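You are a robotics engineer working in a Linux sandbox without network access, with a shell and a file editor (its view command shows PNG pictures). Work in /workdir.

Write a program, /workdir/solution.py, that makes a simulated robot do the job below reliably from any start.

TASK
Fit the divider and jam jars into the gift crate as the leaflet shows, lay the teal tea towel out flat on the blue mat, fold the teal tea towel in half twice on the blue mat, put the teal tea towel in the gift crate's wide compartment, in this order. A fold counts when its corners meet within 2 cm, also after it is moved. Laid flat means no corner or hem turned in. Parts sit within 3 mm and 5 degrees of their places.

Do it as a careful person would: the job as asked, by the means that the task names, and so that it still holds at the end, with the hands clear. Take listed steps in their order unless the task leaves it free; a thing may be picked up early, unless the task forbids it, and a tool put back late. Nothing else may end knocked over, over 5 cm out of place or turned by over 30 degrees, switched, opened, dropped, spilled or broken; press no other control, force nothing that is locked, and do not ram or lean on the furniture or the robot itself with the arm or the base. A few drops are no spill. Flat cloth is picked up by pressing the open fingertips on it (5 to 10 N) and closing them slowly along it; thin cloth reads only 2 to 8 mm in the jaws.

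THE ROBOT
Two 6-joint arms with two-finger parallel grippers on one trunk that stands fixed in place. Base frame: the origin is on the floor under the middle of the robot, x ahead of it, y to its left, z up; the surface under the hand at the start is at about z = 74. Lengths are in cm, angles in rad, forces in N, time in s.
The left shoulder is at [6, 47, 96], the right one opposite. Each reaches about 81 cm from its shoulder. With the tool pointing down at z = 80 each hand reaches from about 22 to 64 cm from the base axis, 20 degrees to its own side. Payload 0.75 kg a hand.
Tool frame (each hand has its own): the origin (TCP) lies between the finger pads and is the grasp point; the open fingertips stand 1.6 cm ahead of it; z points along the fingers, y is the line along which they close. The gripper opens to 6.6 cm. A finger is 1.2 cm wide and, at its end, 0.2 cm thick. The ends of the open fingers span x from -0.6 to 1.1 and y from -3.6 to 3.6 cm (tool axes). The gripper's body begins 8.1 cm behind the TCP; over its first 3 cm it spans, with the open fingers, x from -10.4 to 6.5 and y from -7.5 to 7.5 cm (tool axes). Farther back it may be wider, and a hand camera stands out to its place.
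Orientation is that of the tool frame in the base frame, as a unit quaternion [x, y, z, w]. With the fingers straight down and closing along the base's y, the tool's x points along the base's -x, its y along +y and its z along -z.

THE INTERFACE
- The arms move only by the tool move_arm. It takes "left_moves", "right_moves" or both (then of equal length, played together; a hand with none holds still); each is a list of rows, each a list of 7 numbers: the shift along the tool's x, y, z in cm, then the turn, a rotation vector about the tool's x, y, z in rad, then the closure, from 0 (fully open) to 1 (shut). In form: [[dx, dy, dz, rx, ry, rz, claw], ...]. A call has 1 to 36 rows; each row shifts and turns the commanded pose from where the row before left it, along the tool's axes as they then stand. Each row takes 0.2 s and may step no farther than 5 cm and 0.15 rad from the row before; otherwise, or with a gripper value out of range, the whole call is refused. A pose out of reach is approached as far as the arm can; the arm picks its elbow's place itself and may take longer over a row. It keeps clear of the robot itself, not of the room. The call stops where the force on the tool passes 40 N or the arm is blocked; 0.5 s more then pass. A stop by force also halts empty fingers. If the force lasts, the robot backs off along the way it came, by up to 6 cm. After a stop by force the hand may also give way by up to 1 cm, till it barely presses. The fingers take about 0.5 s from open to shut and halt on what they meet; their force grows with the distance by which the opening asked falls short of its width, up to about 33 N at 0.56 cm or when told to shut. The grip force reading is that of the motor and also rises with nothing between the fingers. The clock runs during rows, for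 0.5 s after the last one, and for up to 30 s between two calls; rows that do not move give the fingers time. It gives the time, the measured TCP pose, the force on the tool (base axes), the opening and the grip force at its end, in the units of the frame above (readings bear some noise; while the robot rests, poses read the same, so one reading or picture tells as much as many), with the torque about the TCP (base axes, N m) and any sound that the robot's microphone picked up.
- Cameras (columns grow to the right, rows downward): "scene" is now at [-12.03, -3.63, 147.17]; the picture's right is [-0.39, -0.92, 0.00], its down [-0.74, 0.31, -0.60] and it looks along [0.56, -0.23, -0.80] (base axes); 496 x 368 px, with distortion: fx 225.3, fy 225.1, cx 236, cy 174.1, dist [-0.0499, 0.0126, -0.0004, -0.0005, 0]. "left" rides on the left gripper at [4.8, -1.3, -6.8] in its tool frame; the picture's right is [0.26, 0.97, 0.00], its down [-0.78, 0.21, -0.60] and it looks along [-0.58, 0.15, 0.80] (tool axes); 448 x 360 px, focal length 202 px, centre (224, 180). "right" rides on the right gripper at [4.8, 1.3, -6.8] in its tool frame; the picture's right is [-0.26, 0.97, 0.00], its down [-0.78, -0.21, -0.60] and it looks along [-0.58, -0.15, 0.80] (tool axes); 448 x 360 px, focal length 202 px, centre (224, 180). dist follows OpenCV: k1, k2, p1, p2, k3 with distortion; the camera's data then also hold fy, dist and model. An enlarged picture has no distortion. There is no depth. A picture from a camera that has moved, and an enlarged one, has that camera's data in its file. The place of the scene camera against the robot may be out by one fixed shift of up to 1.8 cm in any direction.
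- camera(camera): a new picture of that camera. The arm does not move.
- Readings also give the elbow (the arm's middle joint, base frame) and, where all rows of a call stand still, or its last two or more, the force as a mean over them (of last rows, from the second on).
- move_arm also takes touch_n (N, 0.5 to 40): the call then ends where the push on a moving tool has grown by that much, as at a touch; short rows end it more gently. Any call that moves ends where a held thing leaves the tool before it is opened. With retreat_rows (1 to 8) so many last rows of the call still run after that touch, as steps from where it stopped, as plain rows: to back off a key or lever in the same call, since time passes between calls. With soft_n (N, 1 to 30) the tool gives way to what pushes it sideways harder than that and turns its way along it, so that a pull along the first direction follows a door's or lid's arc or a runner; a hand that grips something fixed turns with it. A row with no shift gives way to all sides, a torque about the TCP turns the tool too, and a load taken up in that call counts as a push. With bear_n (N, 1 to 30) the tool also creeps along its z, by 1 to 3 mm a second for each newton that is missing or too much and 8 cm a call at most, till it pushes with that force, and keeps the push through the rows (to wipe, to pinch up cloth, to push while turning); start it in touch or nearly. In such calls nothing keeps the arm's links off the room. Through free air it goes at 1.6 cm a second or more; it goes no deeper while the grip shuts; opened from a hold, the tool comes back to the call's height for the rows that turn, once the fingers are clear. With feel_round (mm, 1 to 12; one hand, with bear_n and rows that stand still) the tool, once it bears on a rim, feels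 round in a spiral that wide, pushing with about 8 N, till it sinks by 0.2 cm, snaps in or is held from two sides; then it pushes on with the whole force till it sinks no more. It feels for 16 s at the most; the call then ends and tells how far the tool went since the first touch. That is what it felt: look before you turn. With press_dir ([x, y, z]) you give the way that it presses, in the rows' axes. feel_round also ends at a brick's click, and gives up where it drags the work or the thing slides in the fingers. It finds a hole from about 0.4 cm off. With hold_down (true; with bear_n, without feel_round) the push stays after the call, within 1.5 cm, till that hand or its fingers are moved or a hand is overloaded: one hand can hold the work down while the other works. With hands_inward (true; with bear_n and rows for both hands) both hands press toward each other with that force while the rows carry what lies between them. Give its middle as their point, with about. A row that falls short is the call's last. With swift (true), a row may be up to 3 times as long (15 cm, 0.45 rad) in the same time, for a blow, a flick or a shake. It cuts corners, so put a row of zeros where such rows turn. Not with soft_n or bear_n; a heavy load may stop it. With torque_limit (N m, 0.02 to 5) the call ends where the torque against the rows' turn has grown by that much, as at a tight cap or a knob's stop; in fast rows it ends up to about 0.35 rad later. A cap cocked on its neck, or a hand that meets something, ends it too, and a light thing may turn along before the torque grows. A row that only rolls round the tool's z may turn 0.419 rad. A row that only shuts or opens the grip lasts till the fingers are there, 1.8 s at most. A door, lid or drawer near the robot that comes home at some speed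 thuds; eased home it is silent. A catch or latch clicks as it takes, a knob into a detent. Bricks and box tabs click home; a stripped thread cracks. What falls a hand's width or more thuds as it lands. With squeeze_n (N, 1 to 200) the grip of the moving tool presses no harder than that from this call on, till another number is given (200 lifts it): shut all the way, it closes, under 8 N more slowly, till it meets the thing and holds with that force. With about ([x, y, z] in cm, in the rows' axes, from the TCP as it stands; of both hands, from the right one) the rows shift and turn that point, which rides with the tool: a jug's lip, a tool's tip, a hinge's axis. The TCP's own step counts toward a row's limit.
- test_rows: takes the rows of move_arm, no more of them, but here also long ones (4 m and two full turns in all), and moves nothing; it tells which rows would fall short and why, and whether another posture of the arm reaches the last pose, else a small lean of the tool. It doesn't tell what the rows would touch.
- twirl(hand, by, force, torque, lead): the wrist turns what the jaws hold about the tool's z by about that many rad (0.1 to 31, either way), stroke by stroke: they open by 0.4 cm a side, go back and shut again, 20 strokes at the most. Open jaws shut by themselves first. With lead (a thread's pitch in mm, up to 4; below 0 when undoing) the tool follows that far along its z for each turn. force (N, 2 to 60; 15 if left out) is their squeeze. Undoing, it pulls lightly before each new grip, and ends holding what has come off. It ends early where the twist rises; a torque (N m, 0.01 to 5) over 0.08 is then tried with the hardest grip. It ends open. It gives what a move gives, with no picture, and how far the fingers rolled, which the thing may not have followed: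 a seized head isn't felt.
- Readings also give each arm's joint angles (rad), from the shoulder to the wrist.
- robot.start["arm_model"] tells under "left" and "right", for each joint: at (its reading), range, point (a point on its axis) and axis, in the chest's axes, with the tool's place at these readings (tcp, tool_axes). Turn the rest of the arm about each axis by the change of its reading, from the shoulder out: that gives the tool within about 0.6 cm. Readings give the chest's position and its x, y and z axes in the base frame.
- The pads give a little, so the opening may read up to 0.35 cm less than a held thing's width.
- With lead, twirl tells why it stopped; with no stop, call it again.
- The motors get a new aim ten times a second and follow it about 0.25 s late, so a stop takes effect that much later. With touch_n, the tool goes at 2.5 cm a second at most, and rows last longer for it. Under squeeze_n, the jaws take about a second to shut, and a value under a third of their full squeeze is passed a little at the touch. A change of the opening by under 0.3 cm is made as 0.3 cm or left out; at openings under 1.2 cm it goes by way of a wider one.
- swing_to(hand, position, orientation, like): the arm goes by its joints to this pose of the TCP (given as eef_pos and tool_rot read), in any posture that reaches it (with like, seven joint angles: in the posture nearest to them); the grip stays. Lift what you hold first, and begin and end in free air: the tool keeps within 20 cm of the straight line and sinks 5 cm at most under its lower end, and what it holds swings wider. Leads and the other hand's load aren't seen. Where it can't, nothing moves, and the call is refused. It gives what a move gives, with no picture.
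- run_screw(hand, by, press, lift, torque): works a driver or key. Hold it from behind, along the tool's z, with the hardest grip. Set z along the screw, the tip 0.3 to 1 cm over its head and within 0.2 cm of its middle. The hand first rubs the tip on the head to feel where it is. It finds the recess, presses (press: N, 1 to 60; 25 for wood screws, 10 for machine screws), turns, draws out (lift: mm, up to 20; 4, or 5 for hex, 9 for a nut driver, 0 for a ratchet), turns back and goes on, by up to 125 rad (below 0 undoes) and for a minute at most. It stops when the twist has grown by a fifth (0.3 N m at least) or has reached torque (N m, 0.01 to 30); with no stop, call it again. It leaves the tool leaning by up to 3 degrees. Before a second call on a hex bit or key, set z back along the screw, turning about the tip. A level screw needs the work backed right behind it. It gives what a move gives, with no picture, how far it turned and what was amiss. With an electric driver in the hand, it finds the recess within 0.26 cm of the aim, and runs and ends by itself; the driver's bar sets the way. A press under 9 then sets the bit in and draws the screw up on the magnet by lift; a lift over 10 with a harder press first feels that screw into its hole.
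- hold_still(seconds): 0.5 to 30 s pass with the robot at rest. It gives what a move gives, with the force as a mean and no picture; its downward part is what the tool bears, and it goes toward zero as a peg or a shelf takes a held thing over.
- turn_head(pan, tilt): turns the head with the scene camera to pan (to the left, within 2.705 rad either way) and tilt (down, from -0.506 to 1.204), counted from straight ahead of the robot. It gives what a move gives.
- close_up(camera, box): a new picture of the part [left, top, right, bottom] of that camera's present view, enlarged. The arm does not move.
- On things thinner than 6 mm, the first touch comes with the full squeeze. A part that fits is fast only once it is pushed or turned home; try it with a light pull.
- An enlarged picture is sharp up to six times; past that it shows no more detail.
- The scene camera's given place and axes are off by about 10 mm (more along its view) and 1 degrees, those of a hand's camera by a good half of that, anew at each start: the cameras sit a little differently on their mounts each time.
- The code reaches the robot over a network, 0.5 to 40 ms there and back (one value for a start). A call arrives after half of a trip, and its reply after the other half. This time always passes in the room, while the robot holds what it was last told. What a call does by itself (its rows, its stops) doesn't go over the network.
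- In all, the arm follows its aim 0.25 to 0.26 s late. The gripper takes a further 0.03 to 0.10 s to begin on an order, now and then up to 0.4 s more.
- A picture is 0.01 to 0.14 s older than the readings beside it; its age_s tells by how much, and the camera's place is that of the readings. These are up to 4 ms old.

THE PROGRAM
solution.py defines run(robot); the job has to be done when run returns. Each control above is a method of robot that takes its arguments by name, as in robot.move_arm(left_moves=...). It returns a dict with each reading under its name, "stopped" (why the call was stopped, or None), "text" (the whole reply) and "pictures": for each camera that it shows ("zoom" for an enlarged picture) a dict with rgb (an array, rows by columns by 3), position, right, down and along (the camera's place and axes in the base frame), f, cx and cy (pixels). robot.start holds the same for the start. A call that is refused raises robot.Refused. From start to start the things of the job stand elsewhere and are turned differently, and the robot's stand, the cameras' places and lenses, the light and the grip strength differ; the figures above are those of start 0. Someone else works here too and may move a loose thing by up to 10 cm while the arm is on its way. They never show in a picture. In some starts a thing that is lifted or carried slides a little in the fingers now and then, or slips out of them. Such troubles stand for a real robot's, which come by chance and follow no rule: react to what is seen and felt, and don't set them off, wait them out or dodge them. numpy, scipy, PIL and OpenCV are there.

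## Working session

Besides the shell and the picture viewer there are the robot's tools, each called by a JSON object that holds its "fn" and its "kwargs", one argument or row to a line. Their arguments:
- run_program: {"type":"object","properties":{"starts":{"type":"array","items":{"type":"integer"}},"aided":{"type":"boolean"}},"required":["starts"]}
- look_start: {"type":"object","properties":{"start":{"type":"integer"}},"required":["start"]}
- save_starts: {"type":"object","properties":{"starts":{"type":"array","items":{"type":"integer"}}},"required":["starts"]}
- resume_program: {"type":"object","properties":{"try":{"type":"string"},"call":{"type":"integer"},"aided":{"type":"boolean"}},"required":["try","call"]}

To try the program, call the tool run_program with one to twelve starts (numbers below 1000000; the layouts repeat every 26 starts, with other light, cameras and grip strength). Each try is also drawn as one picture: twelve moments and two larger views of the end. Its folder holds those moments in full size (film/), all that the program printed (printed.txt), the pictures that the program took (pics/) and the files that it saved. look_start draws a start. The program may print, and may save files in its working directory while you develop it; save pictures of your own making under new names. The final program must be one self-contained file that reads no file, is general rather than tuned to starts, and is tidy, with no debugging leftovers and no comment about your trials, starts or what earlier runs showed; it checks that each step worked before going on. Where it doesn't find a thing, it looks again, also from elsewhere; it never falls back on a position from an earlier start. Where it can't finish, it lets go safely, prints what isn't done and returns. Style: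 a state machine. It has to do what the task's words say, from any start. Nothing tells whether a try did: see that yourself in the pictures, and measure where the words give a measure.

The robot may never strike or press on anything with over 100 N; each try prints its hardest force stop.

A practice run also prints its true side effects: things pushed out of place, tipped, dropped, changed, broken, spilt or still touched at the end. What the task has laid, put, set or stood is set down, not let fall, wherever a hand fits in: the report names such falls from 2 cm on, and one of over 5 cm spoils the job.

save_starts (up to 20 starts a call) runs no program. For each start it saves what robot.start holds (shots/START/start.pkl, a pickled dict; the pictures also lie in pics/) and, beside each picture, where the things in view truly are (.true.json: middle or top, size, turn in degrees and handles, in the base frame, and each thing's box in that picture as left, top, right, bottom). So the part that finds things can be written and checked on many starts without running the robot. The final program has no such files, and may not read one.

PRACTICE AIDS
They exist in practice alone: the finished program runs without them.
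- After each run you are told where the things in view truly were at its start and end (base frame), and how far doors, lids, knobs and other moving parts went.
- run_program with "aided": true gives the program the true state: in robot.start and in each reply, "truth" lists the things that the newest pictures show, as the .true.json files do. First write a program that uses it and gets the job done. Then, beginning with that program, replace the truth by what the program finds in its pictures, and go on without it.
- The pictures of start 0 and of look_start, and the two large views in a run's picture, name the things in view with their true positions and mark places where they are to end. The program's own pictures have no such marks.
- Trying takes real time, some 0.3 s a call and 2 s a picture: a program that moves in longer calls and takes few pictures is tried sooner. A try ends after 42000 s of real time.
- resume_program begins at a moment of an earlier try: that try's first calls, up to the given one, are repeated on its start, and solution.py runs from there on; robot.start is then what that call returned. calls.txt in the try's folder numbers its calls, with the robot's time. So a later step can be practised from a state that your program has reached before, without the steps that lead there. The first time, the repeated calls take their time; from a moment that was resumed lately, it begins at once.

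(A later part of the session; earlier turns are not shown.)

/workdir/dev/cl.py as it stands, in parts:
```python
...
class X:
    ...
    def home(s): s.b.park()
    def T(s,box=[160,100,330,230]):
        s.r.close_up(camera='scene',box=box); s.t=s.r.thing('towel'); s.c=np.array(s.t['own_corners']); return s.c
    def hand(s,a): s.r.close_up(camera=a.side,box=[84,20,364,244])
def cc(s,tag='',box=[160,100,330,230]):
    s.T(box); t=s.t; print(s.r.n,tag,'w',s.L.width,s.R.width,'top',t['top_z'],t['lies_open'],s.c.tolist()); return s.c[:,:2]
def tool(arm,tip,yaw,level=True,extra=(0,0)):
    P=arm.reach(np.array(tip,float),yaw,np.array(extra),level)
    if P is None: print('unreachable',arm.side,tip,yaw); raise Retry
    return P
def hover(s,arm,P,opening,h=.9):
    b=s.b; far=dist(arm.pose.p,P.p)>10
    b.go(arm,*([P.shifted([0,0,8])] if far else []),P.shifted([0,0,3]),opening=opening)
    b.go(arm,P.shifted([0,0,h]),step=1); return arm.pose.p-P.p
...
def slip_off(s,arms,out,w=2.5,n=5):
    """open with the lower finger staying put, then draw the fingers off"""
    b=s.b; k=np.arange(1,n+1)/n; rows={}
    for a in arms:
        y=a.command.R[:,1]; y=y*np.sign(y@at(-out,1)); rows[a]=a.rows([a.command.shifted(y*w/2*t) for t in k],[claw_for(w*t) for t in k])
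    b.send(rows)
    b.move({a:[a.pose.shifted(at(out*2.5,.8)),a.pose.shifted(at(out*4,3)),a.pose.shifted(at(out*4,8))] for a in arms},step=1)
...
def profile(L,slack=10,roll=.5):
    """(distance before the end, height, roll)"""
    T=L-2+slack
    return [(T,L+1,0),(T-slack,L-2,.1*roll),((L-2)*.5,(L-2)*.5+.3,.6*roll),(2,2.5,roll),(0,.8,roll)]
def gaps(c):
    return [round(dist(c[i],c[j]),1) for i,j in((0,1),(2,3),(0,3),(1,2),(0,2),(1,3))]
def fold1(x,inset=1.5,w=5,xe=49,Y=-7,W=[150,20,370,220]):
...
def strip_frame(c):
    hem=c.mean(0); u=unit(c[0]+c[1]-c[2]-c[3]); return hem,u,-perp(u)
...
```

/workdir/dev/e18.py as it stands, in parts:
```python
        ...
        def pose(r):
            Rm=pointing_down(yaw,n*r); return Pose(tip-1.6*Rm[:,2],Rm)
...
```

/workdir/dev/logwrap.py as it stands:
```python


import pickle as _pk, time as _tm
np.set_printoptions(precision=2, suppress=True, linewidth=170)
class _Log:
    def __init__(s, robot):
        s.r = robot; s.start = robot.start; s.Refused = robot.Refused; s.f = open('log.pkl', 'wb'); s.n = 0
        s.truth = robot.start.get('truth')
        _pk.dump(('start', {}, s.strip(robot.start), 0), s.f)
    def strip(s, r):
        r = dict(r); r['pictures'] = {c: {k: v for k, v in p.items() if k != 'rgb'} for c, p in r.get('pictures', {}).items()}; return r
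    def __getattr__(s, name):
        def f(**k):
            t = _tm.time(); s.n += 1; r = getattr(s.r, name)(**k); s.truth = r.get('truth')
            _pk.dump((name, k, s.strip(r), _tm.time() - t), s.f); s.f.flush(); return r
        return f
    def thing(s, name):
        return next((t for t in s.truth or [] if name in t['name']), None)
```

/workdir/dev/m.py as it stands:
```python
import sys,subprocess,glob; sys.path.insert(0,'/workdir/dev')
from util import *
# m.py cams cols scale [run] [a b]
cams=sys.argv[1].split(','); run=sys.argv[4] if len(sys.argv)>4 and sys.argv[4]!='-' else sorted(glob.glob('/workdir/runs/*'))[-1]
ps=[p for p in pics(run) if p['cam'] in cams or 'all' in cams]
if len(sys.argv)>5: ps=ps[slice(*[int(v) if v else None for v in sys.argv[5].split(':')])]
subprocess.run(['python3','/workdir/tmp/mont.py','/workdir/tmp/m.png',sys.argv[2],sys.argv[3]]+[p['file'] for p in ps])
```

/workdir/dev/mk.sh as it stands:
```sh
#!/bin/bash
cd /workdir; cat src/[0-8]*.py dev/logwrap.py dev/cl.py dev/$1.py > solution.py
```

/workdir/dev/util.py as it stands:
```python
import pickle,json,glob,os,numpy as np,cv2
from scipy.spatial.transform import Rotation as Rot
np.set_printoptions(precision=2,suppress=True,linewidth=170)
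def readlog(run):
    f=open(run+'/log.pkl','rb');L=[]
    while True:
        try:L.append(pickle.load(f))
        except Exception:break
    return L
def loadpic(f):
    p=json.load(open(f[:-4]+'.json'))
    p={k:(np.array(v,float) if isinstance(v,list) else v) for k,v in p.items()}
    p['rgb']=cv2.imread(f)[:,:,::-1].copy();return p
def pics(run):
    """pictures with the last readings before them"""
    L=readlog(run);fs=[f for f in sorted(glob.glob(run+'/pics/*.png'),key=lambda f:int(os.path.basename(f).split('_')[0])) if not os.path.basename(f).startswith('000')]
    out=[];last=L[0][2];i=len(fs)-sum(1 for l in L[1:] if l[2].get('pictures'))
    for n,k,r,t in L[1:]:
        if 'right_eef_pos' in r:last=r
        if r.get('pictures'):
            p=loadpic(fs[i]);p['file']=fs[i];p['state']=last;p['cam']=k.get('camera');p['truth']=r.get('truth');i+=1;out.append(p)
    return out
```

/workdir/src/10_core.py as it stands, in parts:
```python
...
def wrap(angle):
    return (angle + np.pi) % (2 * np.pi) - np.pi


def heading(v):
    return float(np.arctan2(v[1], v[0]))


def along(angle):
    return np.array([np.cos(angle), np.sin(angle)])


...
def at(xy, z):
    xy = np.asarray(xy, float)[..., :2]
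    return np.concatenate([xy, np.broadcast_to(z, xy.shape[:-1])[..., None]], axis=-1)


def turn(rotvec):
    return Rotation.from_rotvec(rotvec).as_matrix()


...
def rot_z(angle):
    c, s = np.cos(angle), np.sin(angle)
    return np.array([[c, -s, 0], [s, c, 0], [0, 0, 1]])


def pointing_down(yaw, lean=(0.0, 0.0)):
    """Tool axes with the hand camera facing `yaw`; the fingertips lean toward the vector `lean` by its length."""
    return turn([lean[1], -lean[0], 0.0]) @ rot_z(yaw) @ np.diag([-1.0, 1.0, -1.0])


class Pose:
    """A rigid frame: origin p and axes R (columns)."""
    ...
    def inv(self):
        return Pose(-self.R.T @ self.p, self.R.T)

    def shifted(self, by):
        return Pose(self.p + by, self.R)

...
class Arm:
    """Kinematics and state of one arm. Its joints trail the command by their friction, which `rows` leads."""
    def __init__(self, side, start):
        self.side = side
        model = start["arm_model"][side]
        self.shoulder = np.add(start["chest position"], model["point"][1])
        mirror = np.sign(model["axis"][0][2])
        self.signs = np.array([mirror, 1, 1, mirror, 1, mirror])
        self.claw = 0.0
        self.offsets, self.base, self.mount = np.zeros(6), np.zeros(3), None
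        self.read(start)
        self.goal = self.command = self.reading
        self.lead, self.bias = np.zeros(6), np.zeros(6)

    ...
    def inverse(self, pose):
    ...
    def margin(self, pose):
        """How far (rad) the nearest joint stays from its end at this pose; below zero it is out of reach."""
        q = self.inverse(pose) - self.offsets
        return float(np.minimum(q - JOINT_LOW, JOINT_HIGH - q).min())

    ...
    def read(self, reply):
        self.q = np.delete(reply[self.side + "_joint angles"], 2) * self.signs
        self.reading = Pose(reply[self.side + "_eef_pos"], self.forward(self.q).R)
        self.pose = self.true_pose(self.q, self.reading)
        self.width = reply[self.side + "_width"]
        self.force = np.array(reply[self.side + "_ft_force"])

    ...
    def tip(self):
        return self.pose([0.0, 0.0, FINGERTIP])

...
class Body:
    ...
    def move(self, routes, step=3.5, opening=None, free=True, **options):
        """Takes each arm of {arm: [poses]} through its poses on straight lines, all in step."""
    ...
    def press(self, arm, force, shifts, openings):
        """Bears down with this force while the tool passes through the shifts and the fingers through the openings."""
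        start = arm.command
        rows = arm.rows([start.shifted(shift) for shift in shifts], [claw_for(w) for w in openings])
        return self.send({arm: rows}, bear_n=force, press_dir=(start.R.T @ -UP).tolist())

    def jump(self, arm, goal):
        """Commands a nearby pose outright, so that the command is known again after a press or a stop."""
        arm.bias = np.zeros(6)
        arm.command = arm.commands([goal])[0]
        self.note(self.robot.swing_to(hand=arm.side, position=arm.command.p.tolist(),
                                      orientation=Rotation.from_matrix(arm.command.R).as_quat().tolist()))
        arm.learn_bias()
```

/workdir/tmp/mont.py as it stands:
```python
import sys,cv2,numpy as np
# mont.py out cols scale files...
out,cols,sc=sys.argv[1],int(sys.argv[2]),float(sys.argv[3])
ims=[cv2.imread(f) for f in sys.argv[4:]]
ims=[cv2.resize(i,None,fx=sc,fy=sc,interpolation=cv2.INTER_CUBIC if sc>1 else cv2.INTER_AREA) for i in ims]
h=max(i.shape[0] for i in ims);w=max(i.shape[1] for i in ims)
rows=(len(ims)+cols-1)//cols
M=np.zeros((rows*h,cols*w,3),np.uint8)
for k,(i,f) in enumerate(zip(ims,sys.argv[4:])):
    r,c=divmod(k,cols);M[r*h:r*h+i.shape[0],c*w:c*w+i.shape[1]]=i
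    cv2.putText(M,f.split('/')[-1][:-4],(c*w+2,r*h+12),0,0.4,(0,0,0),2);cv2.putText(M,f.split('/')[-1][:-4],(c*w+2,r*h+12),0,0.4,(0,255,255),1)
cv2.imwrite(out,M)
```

{"fn": "resume_program", "kwargs": {
  "try": "runs/043_start0",
  "call": 99,
  "aided": true
}}

```text
start 0: the program ran to its end; ended at 200 s after 25 calls; force stops 0; side effects: none; picture: runs/052_start0/film.png
truly, at the start (base frame, cm): crate divider middle [51.5, -46.5, 77.0], turned 170.0 degrees; strawberry jam jar middle [39.1, -49.0, 78.0], turned 170.0 degrees; quince jam jar middle [44.8, -54.3, 78.0], turned 170.0 degrees; gooseberry jam jar middle [40.6, -40.1, 78.0], turned 170.0 degrees; rhubarb jam jar middle [47.7, -37.0, 78.0], turned 170.0 degrees; blackberry jam jar middle [46.2, -45.6, 78.0], turned 170.0 degrees; teal tea towel middle [45.3, 19.8, 75.5], its own corners [[56.1, 5.2, 74.1], [66.2, 19.0, 74.1], [25.9, 18.1, 74.1], [34.6, 8.8, 74.1]], 37% lying open; blue mat top [45.0, -7.0, 74.0], turned -90.0 degrees; gift crate's wide compartment top [45.5, -45.5, 74.6], turned 170.0 degrees; gift crate middle [49.0, -46.1, 76.1], turned 170.0 degrees
truly, at the end (base frame, cm): crate divider middle [51.5, -46.5, 77.0], turned 170.0 degrees; strawberry jam jar middle [39.1, -49.0, 78.0], turned 170.0 degrees; quince jam jar middle [44.8, -54.3, 78.0], turned 170.0 degrees; gooseberry jam jar middle [40.6, -40.1, 78.0], turned 170.0 degrees; rhubarb jam jar middle [47.7, -37.0, 78.0], turned 170.0 degrees; blackberry jam jar middle [46.2, -45.6, 78.0], turned 170.0 degrees; teal tea towel middle [41.5, -5.2, 75.2], its own corners [[33.6, 5.6, 74.1], [31.6, 3.4, 74.1], [34.8, 0.1, 74.1], [36.2, 5.6, 74.1]], 25% lying open; blue mat top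 [45.0, -7.0, 74.0], turned -90.0 degrees; gift crate's wide compartment top [45.5, -45.5, 74.6], turned 170.0 degrees; gift crate middle [49.0, -46.1, 76.1], turned 170.0 degrees
VARIANT 0
 gather right 1.87 [-0.01 -0.01  0.86] [-0.04  0.03  0.14] 0.0 
  moved [-1.42 -2.62  2.37  1.68] [-0.98 -1.36 -1.74 -1.13]
 gather right 0.29 [ 0.03 -0.06  1.09] [ 0.14 -0.11  0.12] 0.0 
  moved [-2.82 -5.04  4.26  2.68] [-1.56 -2.22 -2.67 -1.54]
17 24 w 2.48 0.29 top 99.9 0.1 [[37.3, 12.2, 75.9], [36.1, 11.1, 78.0], [38.2, 9.6, 77.0], [38.5, 13.0, 75.7]]
19 down w 2.48 0.29 top 78.5 0.24 [[33.6, 6.6, 74.1], [31.7, 4.6, 74.1], [34.8, 1.2, 74.2], [36.3, 6.7, 74.1]]
[2.8, 5.7, 2.7, 4.6, 5.5, 5.1]
21 dragged w 2.48 0.29 top 78.1 0.24 [[33.7, 5.6, 74.1], [31.6, 3.3, 74.1], [34.8, 0.1, 74.2], [36.3, 5.6, 74.1]]
[3.1, 5.7, 2.6, 4.5, 5.6, 5.2]
25 rel w 2.48 2.48 top 77.4 0.25 [[33.6, 5.6, 74.1], [31.6, 3.4, 74.1], [34.8, 0.1, 74.1], [36.2, 5.6, 74.1]]
[3.0, 5.7, 2.6, 4.6, 5.6, 5.1]
```

{"fn": "resume_program", "kwargs": {
  "try": "runs/043_start0",
  "call": 99,
  "aided": true
}}

```text
start 0: the program ran to its end; ended at 201 s after 25 calls; force stops 0; side effects: none; picture: runs/053_start0/film.png
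truly, at the start (base frame, cm): crate divider middle [51.5, -46.5, 77.0], turned 170.0 degrees; strawberry jam jar middle [39.1, -49.0, 78.0], turned 170.0 degrees; quince jam jar middle [44.8, -54.3, 78.0], turned 170.0 degrees; gooseberry jam jar middle [40.6, -40.1, 78.0], turned 170.0 degrees; rhubarb jam jar middle [47.7, -37.0, 78.0], turned 170.0 degrees; blackberry jam jar middle [46.2, -45.6, 78.0], turned 170.0 degrees; teal tea towel middle [45.3, 19.8, 75.5], its own corners [[56.1, 5.2, 74.1], [66.2, 19.0, 74.1], [25.9, 18.1, 74.1], [34.6, 8.8, 74.1]], 37% lying open; blue mat top [45.0, -7.0, 74.0], turned -90.0 degrees; gift crate's wide compartment top [45.5, -45.5, 74.6], turned 170.0 degrees; gift crate middle [49.0, -46.1, 76.1], turned 170.0 degrees
truly, at the end (base frame, cm): crate divider middle [51.5, -46.5, 77.0], turned 170.0 degrees; strawberry jam jar middle [39.1, -49.0, 78.0], turned 170.0 degrees; quince jam jar middle [44.8, -54.3, 78.0], turned 170.0 degrees; gooseberry jam jar middle [40.6, -40.1, 78.0], turned 170.0 degrees; rhubarb jam jar middle [47.7, -37.0, 78.0], turned 170.0 degrees; blackberry jam jar middle [46.2, -45.6, 78.0], turned 170.0 degrees; teal tea towel middle [39.9, -5.9, 75.1], its own corners [[30.1, 4.1, 74.1], [31.2, 4.5, 74.2], [34.6, -0.2, 74.1], [36.9, 3.8, 74.1]], 24% lying open; blue mat top [45.0, -7.0, 74.0], turned -90.0 degrees; gift crate's wide compartment top [45.5, -45.5, 74.6], turned 170.0 degrees; gift crate middle [49.0, -46.1, 76.1], turned 170.0 degrees
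VARIANT 1
 gather right 1.8 [-0.07 -0.09  0.84] [-0.03  0.08  0.14] 0.0 
  moved [-1.7  -1.79  2.1   1.5 ] [ 0.33  0.43 -0.33  0.08]
 gather right 0.32 [0.21 0.12 1.14] [ 0.33 -0.    0.17] 0.0 
  moved [-4.13 -5.03  4.28  2.9 ] [-1.64 -1.72 -1.37 -0.15]
17 24 w 2.48 0.29 top 100.1 0.09 [[32.3, 11.8, 77.3], [33.5, 11.3, 77.8], [37.4, 6.0, 76.6], [37.0, 9.1, 74.7]]
19 down w 2.48 0.32 top 78.4 0.24 [[30.3, 4.9, 74.1], [31.6, 5.4, 74.2], [34.8, 0.6, 74.1], [37.1, 4.6, 74.1]]
[1.4, 4.6, 6.8, 5.8, 6.2, 5.6]
21 dragged w 2.48 0.32 top 78.1 0.23 [[30.2, 3.9, 74.1], [31.3, 4.3, 74.2], [34.7, -0.3, 74.1], [36.9, 3.7, 74.1]]
[1.2, 4.6, 6.7, 5.7, 6.2, 5.6]
25 rel w 2.48 2.45 top 77.2 0.24 [[30.1, 4.1, 74.1], [31.2, 4.5, 74.2], [34.6, -0.2, 74.1], [36.9, 3.8, 74.1]]
[1.2, 4.6, 6.8, 5.8, 6.2, 5.7]
```

{"fn": "resume_program", "kwargs": {
  "try": "runs/043_start0",
  "call": 99,
  "aided": true
}}

```text
start 0: the program ran to its end; ended at 206 s after 26 calls; force stops 0; side effects: none; picture: runs/054_start0/film.png
truly, at the start (base frame, cm): crate divider middle [51.5, -46.5, 77.0], turned 170.0 degrees; strawberry jam jar middle [39.1, -49.0, 78.0], turned 170.0 degrees; quince jam jar middle [44.8, -54.3, 78.0], turned 170.0 degrees; gooseberry jam jar middle [40.6, -40.1, 78.0], turned 170.0 degrees; rhubarb jam jar middle [47.7, -37.0, 78.0], turned 170.0 degrees; blackberry jam jar middle [46.2, -45.6, 78.0], turned 170.0 degrees; teal tea towel middle [45.3, 19.8, 75.5], its own corners [[56.1, 5.2, 74.1], [66.2, 19.0, 74.1], [25.9, 18.1, 74.1], [34.6, 8.8, 74.1]], 37% lying open; blue mat top [45.0, -7.0, 74.0], turned -90.0 degrees; gift crate's wide compartment top [45.5, -45.5, 74.6], turned 170.0 degrees; gift crate middle [49.0, -46.1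, 76.1], turned 170.0 degrees
truly, at the end (base frame, cm): crate divider middle [51.5, -46.5, 77.0], turned 170.0 degrees; strawberry jam jar middle [39.1, -49.0, 78.0], turned 170.0 degrees; quince jam jar middle [44.8, -54.3, 78.0], turned 170.0 degrees; gooseberry jam jar middle [40.6, -40.1, 78.0], turned 170.0 degrees; rhubarb jam jar middle [47.7, -37.0, 78.0], turned 170.0 degrees; blackberry jam jar middle [46.2, -45.6, 78.0], turned 170.0 degrees; teal tea towel middle [41.5, -6.3, 74.8], its own corners [[33.9, 4.7, 74.2], [33.2, 4.7, 74.3], [32.4, 0.7, 74.1], [34.2, 4.7, 74.1]], 26% lying open; blue mat top [45.0, -7.0, 74.0], turned -90.0 degrees; gift crate's wide compartment top [45.5, -45.5, 74.6], turned 170.0 degrees; gift crate middle [49.0, -46.1, 76.1], turned 170.0 degrees
VARIANT 2
 gather right 1.87 [-0.02 -0.04  0.91] [ 0.11 -0.01  0.12] 0.0 
  moved [-2.21 -2.21  2.2   2.2 ] [-0.57 -0.47 -0.23 -0.23]
 gather right 0.32 [-0.18  0.04  1.  ] [-0.01  0.09  0.13] 0.0 
  moved [-4.61 -4.61  5.58  4.29] [-0.93 -0.93 -1.49 -0.47]
18 24 w 2.48 0.32 top 100.4 0.09 [[38.4, 12.4, 77.2], [38.2, 12.8, 77.2], [38.2, 9.0, 78.3], [38.6, 12.1, 76.8]]
20 down w 2.48 0.32 top 79.1 0.25 [[34.2, 6.0, 74.2], [33.5, 5.9, 74.3], [32.6, 1.7, 74.1], [34.5, 5.9, 74.1]]
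[0.7, 4.6, 0.3, 4.3, 4.6, 1.0]
22 dragged w 2.48 0.32 top 78.7 0.24 [[33.9, 4.7, 74.2], [33.2, 4.6, 74.3], [32.4, 0.7, 74.1], [34.2, 4.6, 74.1]]
[0.7, 4.3, 0.3, 4.0, 4.3, 1.0]
26 rel w 2.48 2.45 top 77.0 0.26 [[33.9, 4.7, 74.2], [33.2, 4.7, 74.3], [32.4, 0.7, 74.1], [34.2, 4.7, 74.1]]
[0.7, 4.4, 0.3, 4.1, 4.3, 1.0]
```

{"fn": "resume_program", "kwargs": {
  "try": "runs/043_start0",
  "call": 99,
  "aided": true
}}

```text
start 0: the program ran to its end; ended at 205 s after 25 calls; force stops 0; side effects: none; picture: runs/055_start0/film.png
truly, at the start (base frame, cm): crate divider middle [51.5, -46.5, 77.0], turned 170.0 degrees; strawberry jam jar middle [39.1, -49.0, 78.0], turned 170.0 degrees; quince jam jar middle [44.8, -54.3, 78.0], turned 170.0 degrees; gooseberry jam jar middle [40.6, -40.1, 78.0], turned 170.0 degrees; rhubarb jam jar middle [47.7, -37.0, 78.0], turned 170.0 degrees; blackberry jam jar middle [46.2, -45.6, 78.0], turned 170.0 degrees; teal tea towel middle [45.3, 19.8, 75.5], its own corners [[56.1, 5.2, 74.1], [66.2, 19.0, 74.1], [25.9, 18.1, 74.1], [34.6, 8.8, 74.1]], 37% lying open; blue mat top [45.0, -7.0, 74.0], turned -90.0 degrees; gift crate's wide compartment top [45.5, -45.5, 74.6], turned 170.0 degrees; gift crate middle [49.0, -46.1, 76.1], turned 170.0 degrees
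truly, at the end (base frame, cm): crate divider middle [51.5, -46.5, 77.0], turned 170.0 degrees; strawberry jam jar middle [39.1, -49.0, 78.0], turned 170.0 degrees; quince jam jar middle [44.8, -54.3, 78.0], turned 170.0 degrees; gooseberry jam jar middle [40.6, -40.1, 78.0], turned 170.0 degrees; rhubarb jam jar middle [47.7, -37.0, 78.0], turned 170.0 degrees; blackberry jam jar middle [46.2, -45.6, 78.0], turned 170.0 degrees; teal tea towel middle [38.2, -6.0, 74.5], its own corners [[31.3, 5.6, 74.1], [31.1, 5.7, 74.3], [30.2, 3.2, 74.1], [31.0, 4.9, 74.1]], 26% lying open; blue mat top [45.0, -7.0, 74.0], turned -90.0 degrees; gift crate's wide compartment top [45.5, -45.5, 74.6], turned 170.0 degrees; gift crate middle [49.0, -46.1, 76.1], turned 170.0 degrees
VARIANT 3
 gather right 1.91 [-0.07  0.02  0.9 ] [0.01 0.04 0.13] -0.04 
  moved [-1.38 -1.48  1.42  1.52] [1.12 1.22 1.08 1.18]
 gather right 0.4 [-0.02  0.05  1.1 ] [ 0.01 -0.    0.15] -0.04 
  moved [-3.07 -3.17  2.93  2.93] [1.75 1.85 1.75 1.85]
17 24 w 2.48 0.4 top 99.9 0.09 [[34.3, 11.6, 76.1], [33.7, 12.5, 76.4], [33.7, 7.6, 76.0], [33.6, 10.6, 76.2]]
19 down w 2.48 0.4 top 78.8 0.24 [[31.6, 6.6, 74.1], [31.4, 6.8, 74.3], [30.4, 4.1, 74.1], [31.3, 5.9, 74.1]]
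[0.3, 2.0, 0.8, 2.9, 2.8, 0.9]
21 dragged w 2.48 0.4 top 78.5 0.24 [[31.3, 5.5, 74.1], [31.1, 5.6, 74.3], [30.2, 3.2, 74.1], [31.0, 4.8, 74.1]]
[0.2, 1.8, 0.8, 2.6, 2.5, 0.8]
25 rel w 2.48 2.56 top 76.3 0.26 [[31.3, 5.6, 74.1], [31.1, 5.7, 74.3], [30.2, 3.2, 74.1], [31.0, 4.9, 74.1]]
[0.2, 1.9, 0.8, 2.7, 2.6, 0.8]
```

```bash
cd /workdir && cat >> dev/cl.py <<'EOF'
class Bar:
    def __init__(s,x,stretch=.2):
        s.x=x; L,R=x.L,x.R; s.t=heading(L.tip-R.tip); s.mid=(L.tip+R.tip)/2; F=Pose(s.mid,rot_z(s.t)); s.rel={}
        for a,sg in((L,1),(R,-1)):
            P=F.inv()@a.pose; s.rel[a]=P.shifted([sg*stretch/2,0,-(a.tip[2]-s.mid[2])])
    def go(s,keys,step=2.5):
        """keys: (xy,h,angle,roll: tips toward the left of R->L)"""
        ro={a:[Pose(at(np.array(p,float),74.1+h),rot_z(t)@turn([r,0,0]))@P for p,h,t,r in keys] for a,P in s.rel.items()}
        m={a.side:[round(a.margin(P),2) for P in r] for a,r in ro.items()}
        if min(min(v) for v in m.values())<0: print('margins',m); raise Retry
        st=s.x.b.move(ro,step=step)
        if st: print('STOP',st[:100])
def gather(s,arm,xy,yaw,w=5,force=5,n=14,lift=0,shift=(0,0),w1=0,extra=(0,0),h=.9):
    """xy: where the lowest edge of the fingertips bears"""
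    Q=tool(arm,at(xy,74.1),yaw,extra=extra); ex=Q.R[:,0]; lo=np.interp(ex[2],[-.06,.06],[1.1,-.6])
    Q=tool(arm,at(xy,74.1)-ex*lo,yaw,extra=extra); e=hover(s,arm,Q,w,h)
    k=np.r_[np.zeros(7),np.arange(1,n+1)/n,1,1]
    st=s.b.press(arm,force,[at(shift,0)*t for t in k],w+(w1-w)*k); e1=arm.pose.p-Q.p
    s.b.jump(arm,arm.pose.shifted([0,0,1.2+lift])); print(' gather',arm.side,arm.width,e,e1,round(ex[2],2),st or '')
    return Q
def fold2(x,ic=14.5,ih=2,lift=2,W=[150,20,370,220]):
    b=x.b; L,R=b.arms
    c=x.T()[:,:2]; hem,u,d=strip_frame(c); yaw=heading(d)
    def g(a,p,w,f,**k):
        gather(x,a,p,yaw,w,f,**k); c1=x.T()[:,:2]; print('  moved',(c1-c)@u,(c1-c)@d)
        if 'w1' in k: b.go(a,a.pose.shifted([0,0,4]))
    g(R,hem+ic*d,6.6,3,w1=2.); g(R,hem+ic*d,6.6,2,lift=lift); x.hand(R)
    P=tool(L,at(hem+ih*d,80),yaw,extra=d*.5); b.go(L,P.shifted(at(u*22,8)),P.shifted(at(u*12,0)),P,opening=6.6)
    g(L,hem+ih*d,6.6,2,extra=d*.5); x.hand(L)
    if min(L.width,R.width)<.28: return
    B=Bar(x); t=B.t; H=np.pi/2; t=H+wrap(t-H); m=B.mid[:2]; h=19.; P=profile(h,6); xe=33; Y=-3
    B.go([(m,10,t,0),(m,h+4,t,0),((42,-2),h+4,(t+H)/2,0),((45,Y),h+4,H,0),((xe+P[0][0],Y),h+3,H,-.3)]); cc(x,'hang',W)
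    B.go([((xe+s,Y),z,H,-max(r,.3)) for s,z,r in P],1.5); print(gaps(cc(x,'down')))
    slip_off(x,(L,R),along(np.pi)); b.move({a:[a.pose.shifted([0,sg*12,4])] for a,sg in((L,1),(R,-1))}); x.home(); c=cc(x,'rel'); print(gaps(c)); return c
EOF
cat > dev/e36.py <<'EOF'
def run(robot):
    x=X(robot); fold1(x,xe=45.5,Y=-5); fold2(x)
EOF
bash dev/mk.sh e36
```

```text
(no output)
```

{"fn": "resume_program", "kwargs": {
  "try": "runs/011_start0",
  "call": 75,
  "aided": true
}}

```text
start 0: the program crashed; ended at 191 s after 43 calls; force stops 0; side effects: jc towel is still touched; picture: runs/056_start0/film.png
truly, at the start (base frame, cm): crate divider middle [51.5, -46.5, 77.0], turned 170.0 degrees; strawberry jam jar middle [39.1, -49.0, 78.0], turned 170.0 degrees; quince jam jar middle [44.8, -54.3, 78.0], turned 170.0 degrees; gooseberry jam jar middle [40.6, -40.1, 78.0], turned 170.0 degrees; rhubarb jam jar middle [47.7, -37.0, 78.0], turned 170.0 degrees; blackberry jam jar middle [46.2, -45.6, 78.0], turned 170.0 degrees; teal tea towel middle [45.3, 19.8, 75.5], its own corners [[56.1, 5.2, 74.1], [66.2, 19.0, 74.1], [25.9, 18.1, 74.1], [34.6, 8.8, 74.1]], 37% lying open; blue mat top [45.0, -7.0, 74.0], turned -90.0 degrees; gift crate's wide compartment top [45.5, -45.5, 74.6], turned 170.0 degrees; gift crate middle [49.0, -46.1, 76.1], turned 170.0 degrees
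truly, at the end (base frame, cm): strawberry jam jar middle [39.1, -49.0, 78.0], turned 170.0 degrees; quince jam jar middle [44.8, -54.3, 78.0], turned 170.0 degrees; gooseberry jam jar middle [40.6, -40.1, 78.0], turned 170.0 degrees; rhubarb jam jar middle [47.7, -37.0, 78.0], turned 170.0 degrees; teal tea towel middle [39.4, -4.1, 74.8], its own corners [[33.1, 14.1, 74.1], [33.1, 13.9, 74.4], [32.0, -20.9, 74.2], [32.8, -22.2, 74.1]], 39% lying open; jam gift leaflet middle [78.0, -15.4, 87.3], turned -90.0 degrees; gift crate middle [49.0, -46.1, 76.1], turned 170.0 degrees
3  w 4.03 3.96 top 75.4 0.98 [[61.3, 15.4, 74.6], [28.1, 14.5, 74.1], [31.8, -30.2, 74.1], [64.8, -28.2, 74.1]]
 gather right 0.22 [ 0.1  -0.21  0.88] [ 0.19 -0.17  0.08] 0.0 
  moved [-0.04  0.34 -2.45  1.77] [ 0.5  -0.47 -0.7  -0.76]
 gather left 0.22 [-0.04 -0.05  0.74] [ 0.04 -0.2   0.14] 0.0 
  moved [ 2.08 -1.19 -2.16  1.64] [ 1.57 -0.2  -0.58 -0.37]
17 hang w 0.22 0.22 top 94.0 0.12 [[22.7, 17.7, 77.4], [21.9, 17.9, 77.5], [21.8, -27.3, 77.2], [24.1, -27.2, 77.3]]
19 down w 0.22 0.22 top 76.5 0.5 [[30.5, 18.1, 74.1], [30.5, 18.3, 74.4], [30.2, -26.8, 74.2], [30.5, -27.4, 74.1]]
23 rel w 2.48 2.45 top 75.6 0.5 [[30.5, 18.1, 74.1], [30.5, 18.3, 74.4], [30.3, -26.8, 74.2], [30.5, -27.4, 74.1]]
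[0.2, 0.6, 45.5, 45.1, 44.9, 45.7]
 gather right 1.8 [ 0.02 -0.03  0.83] [0.12 0.1  0.12] -0.18 
  moved [-0.7 -0.7  1.   1. ] [1.5 1.5 2.  2.1]
 gather right 0.36 [ 0.03 -0.09  0.97] [ 0.26 -0.28  0.12] -0.18 
  moved [-1.99 -2.09  2.41  2.41] [4.4  4.4  4.39 4.59]
 gather left 0.43 [0.08 0.   0.86] [ 0.27 -0.11  0.19] -0.48 
  moved [-3.99 -4.39  5.8   5.11] [2.61 2.61 1.69 2.29]
margins {'left': [0.38, 0.33, 0.71, 0.6, 0.29], 'right': [0.37, 0.09, -0.3, -0.3, -0.3]}
Traceback (most recent call last):
  File "solution.py", line 717, in run
    x=X(robot); fold1(x,xe=45.5,Y=-5); fold2(x)
                                       ~~~~~^^^
  File "solution.py", line 713, in fold2
    B.go([(m,10,t,0),(m,h+4,t,0),((42,-2),h+4,(t+H)/2,0),((45,Y),h+4,H,0),((xe+P[0][0],Y),h+3,H,-.3)]); cc(x,'hang',W)
    ~~~~^^^^^^^^^^^^^^^^^^^^^^^^^^^^^^^^^^^^^^^^^^^^^^^^^^^^^^^^^^^^^^^^^^^^^^^^^^^^^^^^^^^^^^^^^^^^^^
  File "solution.py", line 691, in go
    if min(min(v) for v in m.values())<0: print('margins',m); raise Retry
                                                              ^^^^^^^^^^^
<run_path>.Retry
```

```bash
cd /workdir && python3 dev/m.py all 4 0.85 - 9:
```

```text
(no output)
```

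View /workdir/tmp/m.png

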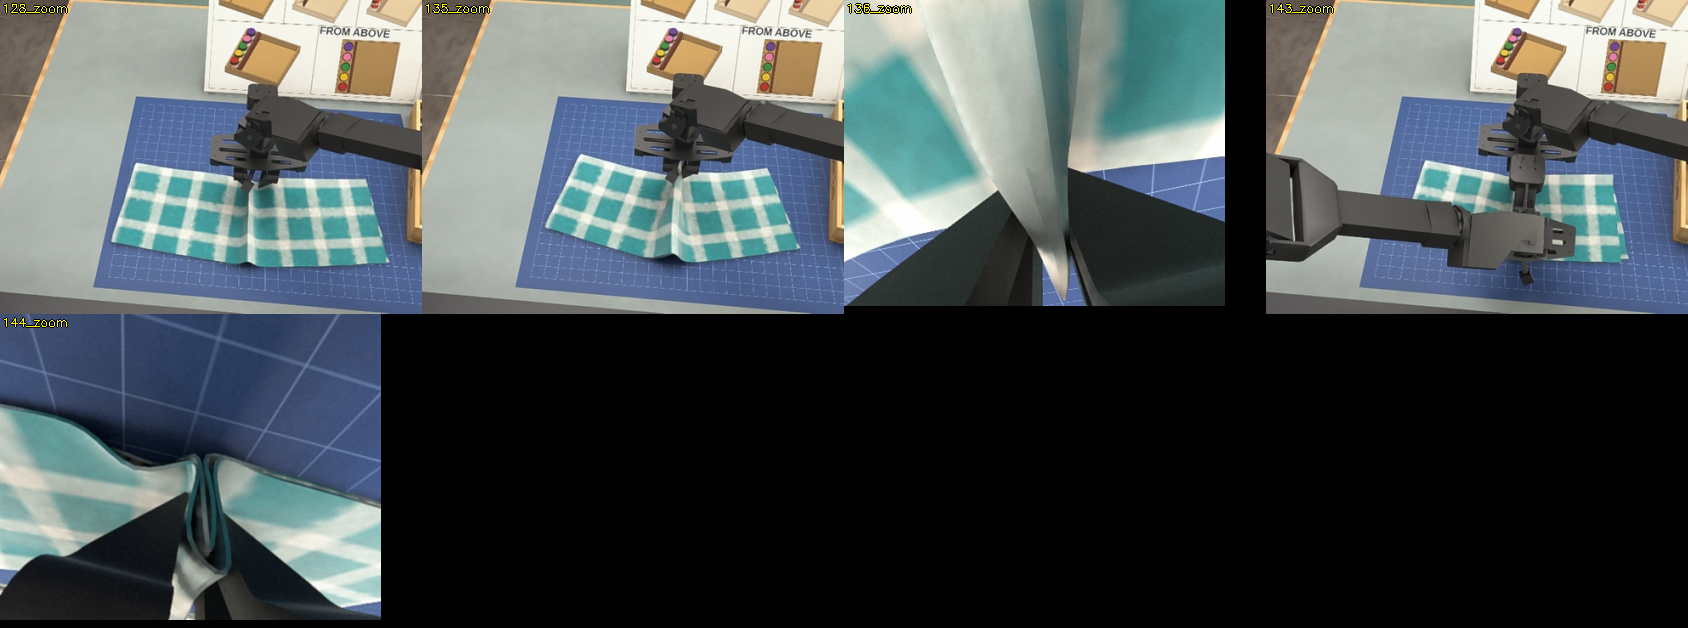

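```bash
cd /workdir && python3 - <<'EOF'
s=open('dev/cl.py').read()
a=s.index("    B=Bar(x); t=B.t; H=np.pi/2; t=H+wrap(t-H)")
s=s[:a]+'''    return fold2b(x)
def fold2b(x,W=[150,20,370,220]):
    b=x.b; L,R=b.arms
    B=Bar(x); t=B.t; H=np.pi/2; t=H+wrap(t-H); m=B.mid[:2]; h=18.; P=profile(h,5); xe=33; Y=-7
    B.go([(m,10,t,0),((34,-6),h+3,t,0),((33,-6),h+3,(t+H)/2,-.1),((36,Y),h+3,H,-.3),((xe+P[0][0],Y),h+2,H,-.5)]); cc(x,'hang',W)
    B.go([((xe+s,Y),z,H,-.5) for s,z,r in P],1.5); print(gaps(cc(x,'down')))
    slip_off(x,(L,R),along(np.pi)); b.move({a:[a.pose.shifted([0,sg*12,4])] for a,sg in((L,1),(R,-1))}); x.home(); c=cc(x,'rel'); print(gaps(c)); return c
'''
open('dev/cl.py','w').write(s)
EOF
cat > dev/e37.py <<'EOF'
def run(robot):
    x=X(robot); fold2b(x)
EOF
bash dev/mk.sh e37; tail -1 runs/056_start0/calls.txt
```

```text
118 190.8 s close_up
```

{"fn": "resume_program", "kwargs": {
  "try": "runs/056_start0",
  "call": 118,
  "aided": true
}}

```text
start 0: the program crashed; ended at 200 s after 4 calls; force stops 0; side effects: jc towel is still touched; picture: runs/057_start0/film.png
truly, at the start (base frame, cm): crate divider middle [51.5, -46.5, 77.0], turned 170.0 degrees; strawberry jam jar middle [39.1, -49.0, 78.0], turned 170.0 degrees; quince jam jar middle [44.8, -54.3, 78.0], turned 170.0 degrees; gooseberry jam jar middle [40.6, -40.1, 78.0], turned 170.0 degrees; rhubarb jam jar middle [47.7, -37.0, 78.0], turned 170.0 degrees; blackberry jam jar middle [46.2, -45.6, 78.0], turned 170.0 degrees; teal tea towel middle [45.3, 19.8, 75.5], its own corners [[56.1, 5.2, 74.1], [66.2, 19.0, 74.1], [25.9, 18.1, 74.1], [34.6, 8.8, 74.1]], 37% lying open; blue mat top [45.0, -7.0, 74.0], turned -90.0 degrees; gift crate's wide compartment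 top [45.5, -45.5, 74.6], turned 170.0 degrees; gift crate middle [49.0, -46.1, 76.1], turned 170.0 degrees
truly, at the end (base frame, cm): crate divider middle [51.5, -46.5, 77.0], turned 170.0 degrees; strawberry jam jar middle [39.1, -49.0, 78.0], turned 170.0 degrees; quince jam jar middle [44.8, -54.3, 78.0], turned 170.0 degrees; gooseberry jam jar middle [40.6, -40.1, 78.0], turned 170.0 degrees; rhubarb jam jar middle [47.7, -37.0, 78.0], turned 170.0 degrees; blackberry jam jar middle [46.2, -45.6, 78.0], turned 170.0 degrees; teal tea towel middle [54.4, -5.9, 86.2], its own corners [[55.6, 1.7, 74.5], [55.9, 2.9, 76.1], [52.4, 0.7, 76.1], [54.8, -0.2, 75.3]], 6% lying open; blue mat top [45.0, -7.0, 74.0], turned -90.0 degrees; jam gift leaflet middle [78.0, -15.4, 87.3], turned -90.0 degrees; gift crate middle [49.0, -46.1, 76.1], turned 170.0 degrees
4 hang w 0.36 0.32 top 97.3 0.06 [[55.7, 1.7, 74.5], [56.0, 2.9, 76.1], [52.4, 0.7, 76.1], [54.9, -0.2, 75.3]]
margins {'left': [0.47, 0.33, 0.05, 0.03, 0.06], 'right': [0.47, 0.31, -0.01, -0.22, -0.14]}
Traceback (most recent call last):
  File "solution.py", line 720, in run
    x=X(robot); fold2b(x)
                ~~~~~~^^^
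  File "solution.py", line 717, in fold2b
    B.go([((xe+s,Y),z,H,-.5) for s,z,r in P],1.5); print(gaps(cc(x,'down')))
    ~~~~^^^^^^^^^^^^^^^^^^^^^^^^^^^^^^^^^^^^^^^^^
  File "solution.py", line 691, in go
    if min(min(v) for v in m.values())<0: print('margins',m); raise Retry
                                                              ^^^^^^^^^^^
<run_path>.Retry
```

```bash
cd /workdir && python3 dev/m.py all 3 1.1
```

```text
(no output)
```

View /workdir/tmp/m.png

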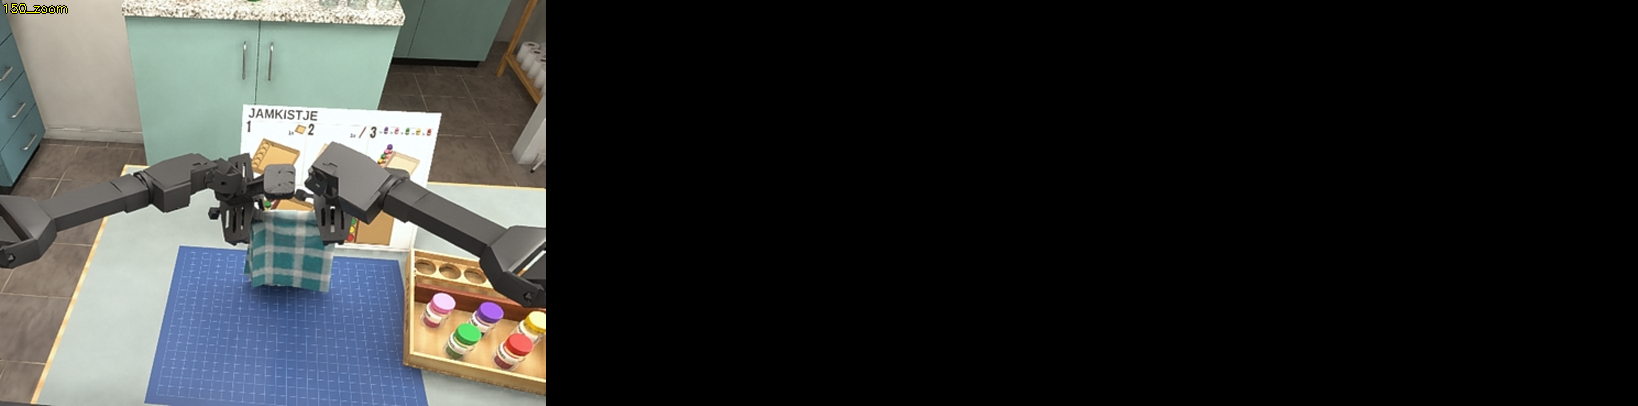

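```bash
cd /workdir && python3 - <<'EOF'
import pickle
s=pickle.load(open('shots/0/start.pkl','rb')); print(s['arm_model']['right']['range'])
s=open('dev/cl.py').read()
a=s.index("def fold2b")
s=s[:a]+'''def fold2b(x,W=[150,20,370,220],H=2.0):
    b=x.b; L,R=b.arms
    B=Bar(x); t=B.t; t=H+wrap(t-H); m=B.mid[:2]; h=18.5; P=profile(h,5); e=np.array([32,-10.]); v=along(H-np.pi/2)
    B.go([(m,10,t,0),((34,-6),h+3,t,0),((33,-6),h+3,(t+H)/2,-.1),((38,-7),h+3,H,-.3),(e+v*P[0][0],h+2,H,-.5)]); cc(x,'hang',W)
    B.go([(e+v*s,z,H,-.5) for s,z,r in P],1.5); print(gaps(cc(x,'down')))
    slip_off(x,(L,R),-v); b.move({a:[a.pose.shifted([0,sg*12,4])] for a,sg in((L,1),(R,-1))}); x.home(); c=cc(x,'rel'); print(gaps(c)); return c
'''
open('dev/cl.py','w').write(s)
EOF
bash dev/mk.sh e37
```

```text
[[-3.05433, 3.05433], [-1.81514, 1.22173], [0.0, 0.0], [0.03491, 3.10669], [-3.05433, 3.05433], [-1.8326, 2.19911], [-3.05433, 3.05433]]
```

{"fn": "resume_program", "kwargs": {
  "try": "runs/056_start0",
  "call": 118,
  "aided": true
}}

```text
start 0: the program crashed; ended at 198 s after 4 calls; force stops 0; side effects: jc towel is still touched; picture: runs/058_start0/film.png
truly, at the start (base frame, cm): crate divider middle [51.5, -46.5, 77.0], turned 170.0 degrees; strawberry jam jar middle [39.1, -49.0, 78.0], turned 170.0 degrees; quince jam jar middle [44.8, -54.3, 78.0], turned 170.0 degrees; gooseberry jam jar middle [40.6, -40.1, 78.0], turned 170.0 degrees; rhubarb jam jar middle [47.7, -37.0, 78.0], turned 170.0 degrees; blackberry jam jar middle [46.2, -45.6, 78.0], turned 170.0 degrees; teal tea towel middle [45.3, 19.8, 75.5], its own corners [[56.1, 5.2, 74.1], [66.2, 19.0, 74.1], [25.9, 18.1, 74.1], [34.6, 8.8, 74.1]], 37% lying open; blue mat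 top [45.0, -7.0, 74.0], turned -90.0 degrees; gift crate's wide compartment top [45.5, -45.5, 74.6], turned 170.0 degrees; gift crate middle [49.0, -46.1, 76.1], turned 170.0 degrees
truly, at the end (base frame, cm): crate divider middle [51.5, -46.5, 77.0], turned 170.0 degrees; strawberry jam jar middle [39.1, -49.0, 78.0], turned 170.0 degrees; quince jam jar middle [44.8, -54.3, 78.0], turned 170.0 degrees; gooseberry jam jar middle [40.6, -40.1, 78.0], turned 170.0 degrees; rhubarb jam jar middle [47.7, -37.0, 78.0], turned 170.0 degrees; blackberry jam jar middle [46.2, -45.6, 78.0], turned 170.0 degrees; teal tea towel middle [52.0, 0.5, 86.7], its own corners [[51.0, 8.8, 75.4], [50.9, 9.8, 77.0], [48.5, 6.4, 76.7], [51.1, 6.6, 76.1]], 8% lying open; blue mat top [45.0, -7.0, 74.0], turned -90.0 degrees; jam gift leaflet middle [78.0, -15.4, 87.3], turned -90.0 degrees; gift crate middle [49.0, -46.1, 76.1], turned 170.0 degrees
4 hang w 0.36 0.32 top 97.8 0.08 [[51.0, 8.8, 75.4], [50.9, 9.9, 77.0], [48.5, 6.4, 76.7], [51.1, 6.6, 76.1]]
margins {'left': [0.49, 0.47, 0.44, 0.42, 0.37], 'right': [0.41, 0.61, 0.35, -0.07, -0.26]}
Traceback (most recent call last):
  File "solution.py", line 720, in run
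    x=X(robot); fold2b(x)
                ~~~~~~^^^
  File "solution.py", line 717, in fold2b
    B.go([(e+v*s,z,H,-.5) for s,z,r in P],1.5); print(gaps(cc(x,'down')))
    ~~~~^^^^^^^^^^^^^^^^^^^^^^^^^^^^^^^^^^^^^^
  File "solution.py", line 691, in go
    if min(min(v) for v in m.values())<0: print('margins',m); raise Retry
                                                              ^^^^^^^^^^^
<run_path>.Retry
```

```bash
cd /workdir && python3 dev/m.py all 3 1.1
```

```text
(no output)
```

View /workdir/tmp/m.png

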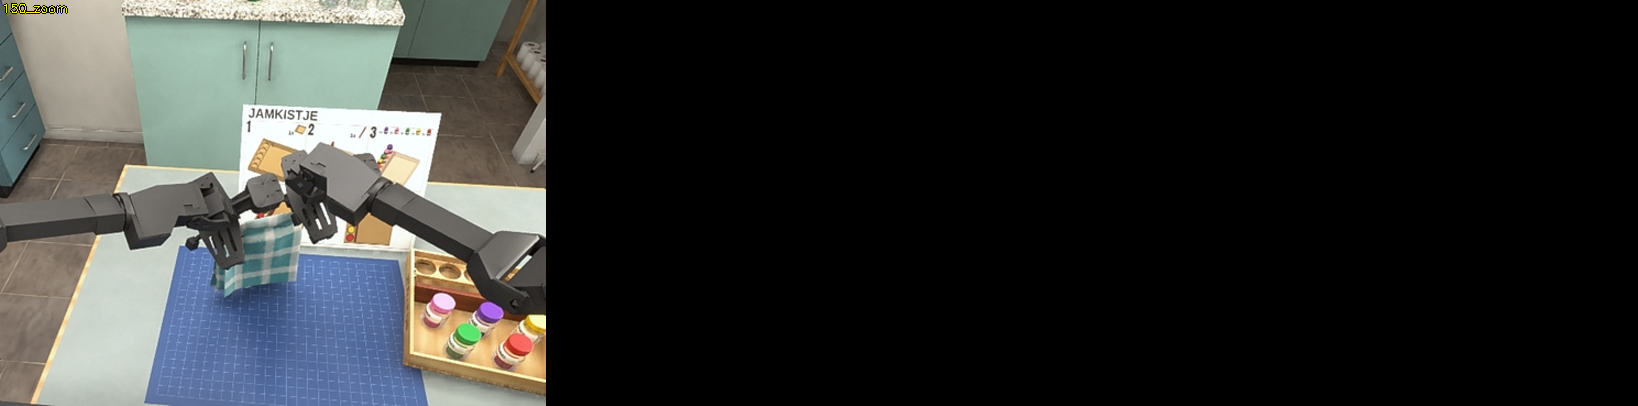

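```bash
cd /workdir && cat > tmp/k.py <<'EOF'
import pickle,sys
exec(open('/workdir/src/10_core.py').read())
np.set_printoptions(precision=2,suppress=True,linewidth=170)
st=pickle.load(open('/workdir/shots/0/start.pkl','rb')); R=Arm('right',st); L=Arm('left',st)
H=2.0; v=along(H-np.pi/2)
for p,z in (((44,-10),10),((37,-14),2.5),((35,-16),.8),((40,-14),.8)):
    Rm=turn([0,0,0])@rot_z(H)@turn([-.5,0,0])@rot_z(-np.pi)@pointing_down(0,(.18,0))
    P=Pose(at(np.array(p,float),74.1+z)-1.5*Rm[:,2],Rm); print(R.inverse(P))
EOF
python3 tmp/k.py
```

```text
[ 0.93  0.52  1.62 -0.61  0.73  2.53]
[ 1.01  0.52  1.98 -0.97  0.52  3.03]
[ 1.03  0.51  2.09 -1.13  0.48 -3.05]
[ 0.95  0.6   1.9  -0.98  0.49  2.99]
```

```bash
cd /workdir && sed -i 's/^JOINT_LOW = .*/JOINT_LOW = np.array([-2.9, -1.7, 0.50, -2.0, 0.15, -3.0])/; s/^JOINT_HIGH = .*/JOINT_HIGH = np.array([2.9, 1.18, 3.0, 2.0, 2.14, 3.0])/' src/10_core.py && cat > tmp/k.py <<'EOF'
import pickle,sys
exec(open('/workdir/src/10_core.py').read())
np.set_printoptions(precision=2,suppress=True,linewidth=170)
st=pickle.load(open('/workdir/shots/0/start.pkl','rb')); R=Arm('right',st); L=Arm('left',st)
def profile(L,slack=10,roll=.5):
    T=L-2+slack
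    return [(T,L+1),(T-slack,L-2),((L-2)*.5,(L-2)*.5+.3),(0,.8)]
def marg(H,e,roll,lat,sgn,latL=.5):
    v=along(H-np.pi/2)*sgn; m=[]
    for i,(s,z) in enumerate(profile(18.5,5)):
        for a,sg,l in((R,-1,lat),(L,1,latL)):
            best=-9
            for r in ([roll] if i==3 else [0,.15,.3,.45,.6]):
                Rm=rot_z(H)@turn([-r*sgn,0,0])@rot_z(-np.pi)@pointing_down(0,(l,0))
                P=Pose(at(e+v*s+sg*6.3*along(H),74.1+z)-1.5*Rm[:,2],Rm); best=max(best,a.margin(P))
            m.append(best)
    return min(m)
for sgn in (1,-1):
  for lat in (.2,0):
    for roll in (.3,.5):
        out=[]
        for H in (1.6,1.8,2.,2.2,2.4,2.6,2.8):
            b=max((marg(H,np.array([x,y]),roll,lat,sgn),x,y) for x in (range(30,44,3) if sgn>0 else range(42,52,3)) for y in range(-22,8,3))
            out.append(f'{H}:{b[0]:.2f}@{b[1]},{b[2]}')
        print(sgn,lat,roll,' '.join(out))
EOF
python3 tmp/k.py
```

```text
1 0.2 0.3 1.6:0.08@36,-10 1.8:0.22@36,-13 2.0:0.35@33,-13 2.2:0.39@30,-7 2.4:0.31@30,-7 2.6:0.25@30,-7 2.8:0.21@30,-7
1 0.2 0.5 1.6:0.16@30,-16 1.8:0.24@30,-16 2.0:0.22@30,-16 2.2:0.13@30,-16 2.4:0.09@30,-13 2.6:0.03@30,-7 2.8:-0.06@33,-7
1 0 0.3 1.6:0.09@36,-10 1.8:0.22@36,-13 2.0:0.26@36,-10 2.2:0.28@30,-4 2.4:0.23@30,-7 2.6:0.24@30,-7 2.8:0.12@30,-7
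1 0 0.5 1.6:0.16@30,-16 1.8:0.24@30,-10 2.0:0.12@30,-10 2.2:0.07@30,-4 2.4:-0.00@39,-13 2.6:0.02@33,-10 2.8:0.05@30,-7
-1 0.2 0.3 1.6:0.13@42,-7 1.8:0.18@42,-10 2.0:0.19@42,-13 2.2:0.20@42,-13 2.4:0.08@42,-10 2.6:-0.11@42,-7 2.8:-0.30@51,5
-1 0.2 0.5 1.6:-0.10@42,-7 1.8:-0.03@42,-13 2.0:0.02@42,-16 2.2:-0.04@42,-13 2.4:-0.30@51,5 2.6:-0.30@51,5 2.8:-0.30@51,5
-1 0 0.3 1.6:0.17@42,-4 1.8:0.19@42,-10 2.0:0.19@42,-10 2.2:0.21@42,-13 2.4:0.06@42,-10 2.6:-0.30@51,5 2.8:-0.30@51,5
-1 0 0.5 1.6:0.01@42,-7 1.8:0.06@42,-10 2.0:0.06@42,-13 2.2:-0.04@42,-13 2.4:-0.30@51,5 2.6:-0.30@51,5 2.8:-0.30@51,5
```

```bash
cd /workdir && sed -i 's/H=2.0):/H=2.1):/; s/e=np.array(\[32,-10.\])/e=np.array([33,-10.])/; s/B.go(\[(e+v\*s,z,H,-.5) for s,z,r in P\],1.5)/B.go([(e+v*s,z,H,-.3-.2*s\/P[0][0]) for s,z,r in P],1.5)/' dev/cl.py && bash dev/mk.sh e37
```

```text
(no output)
```

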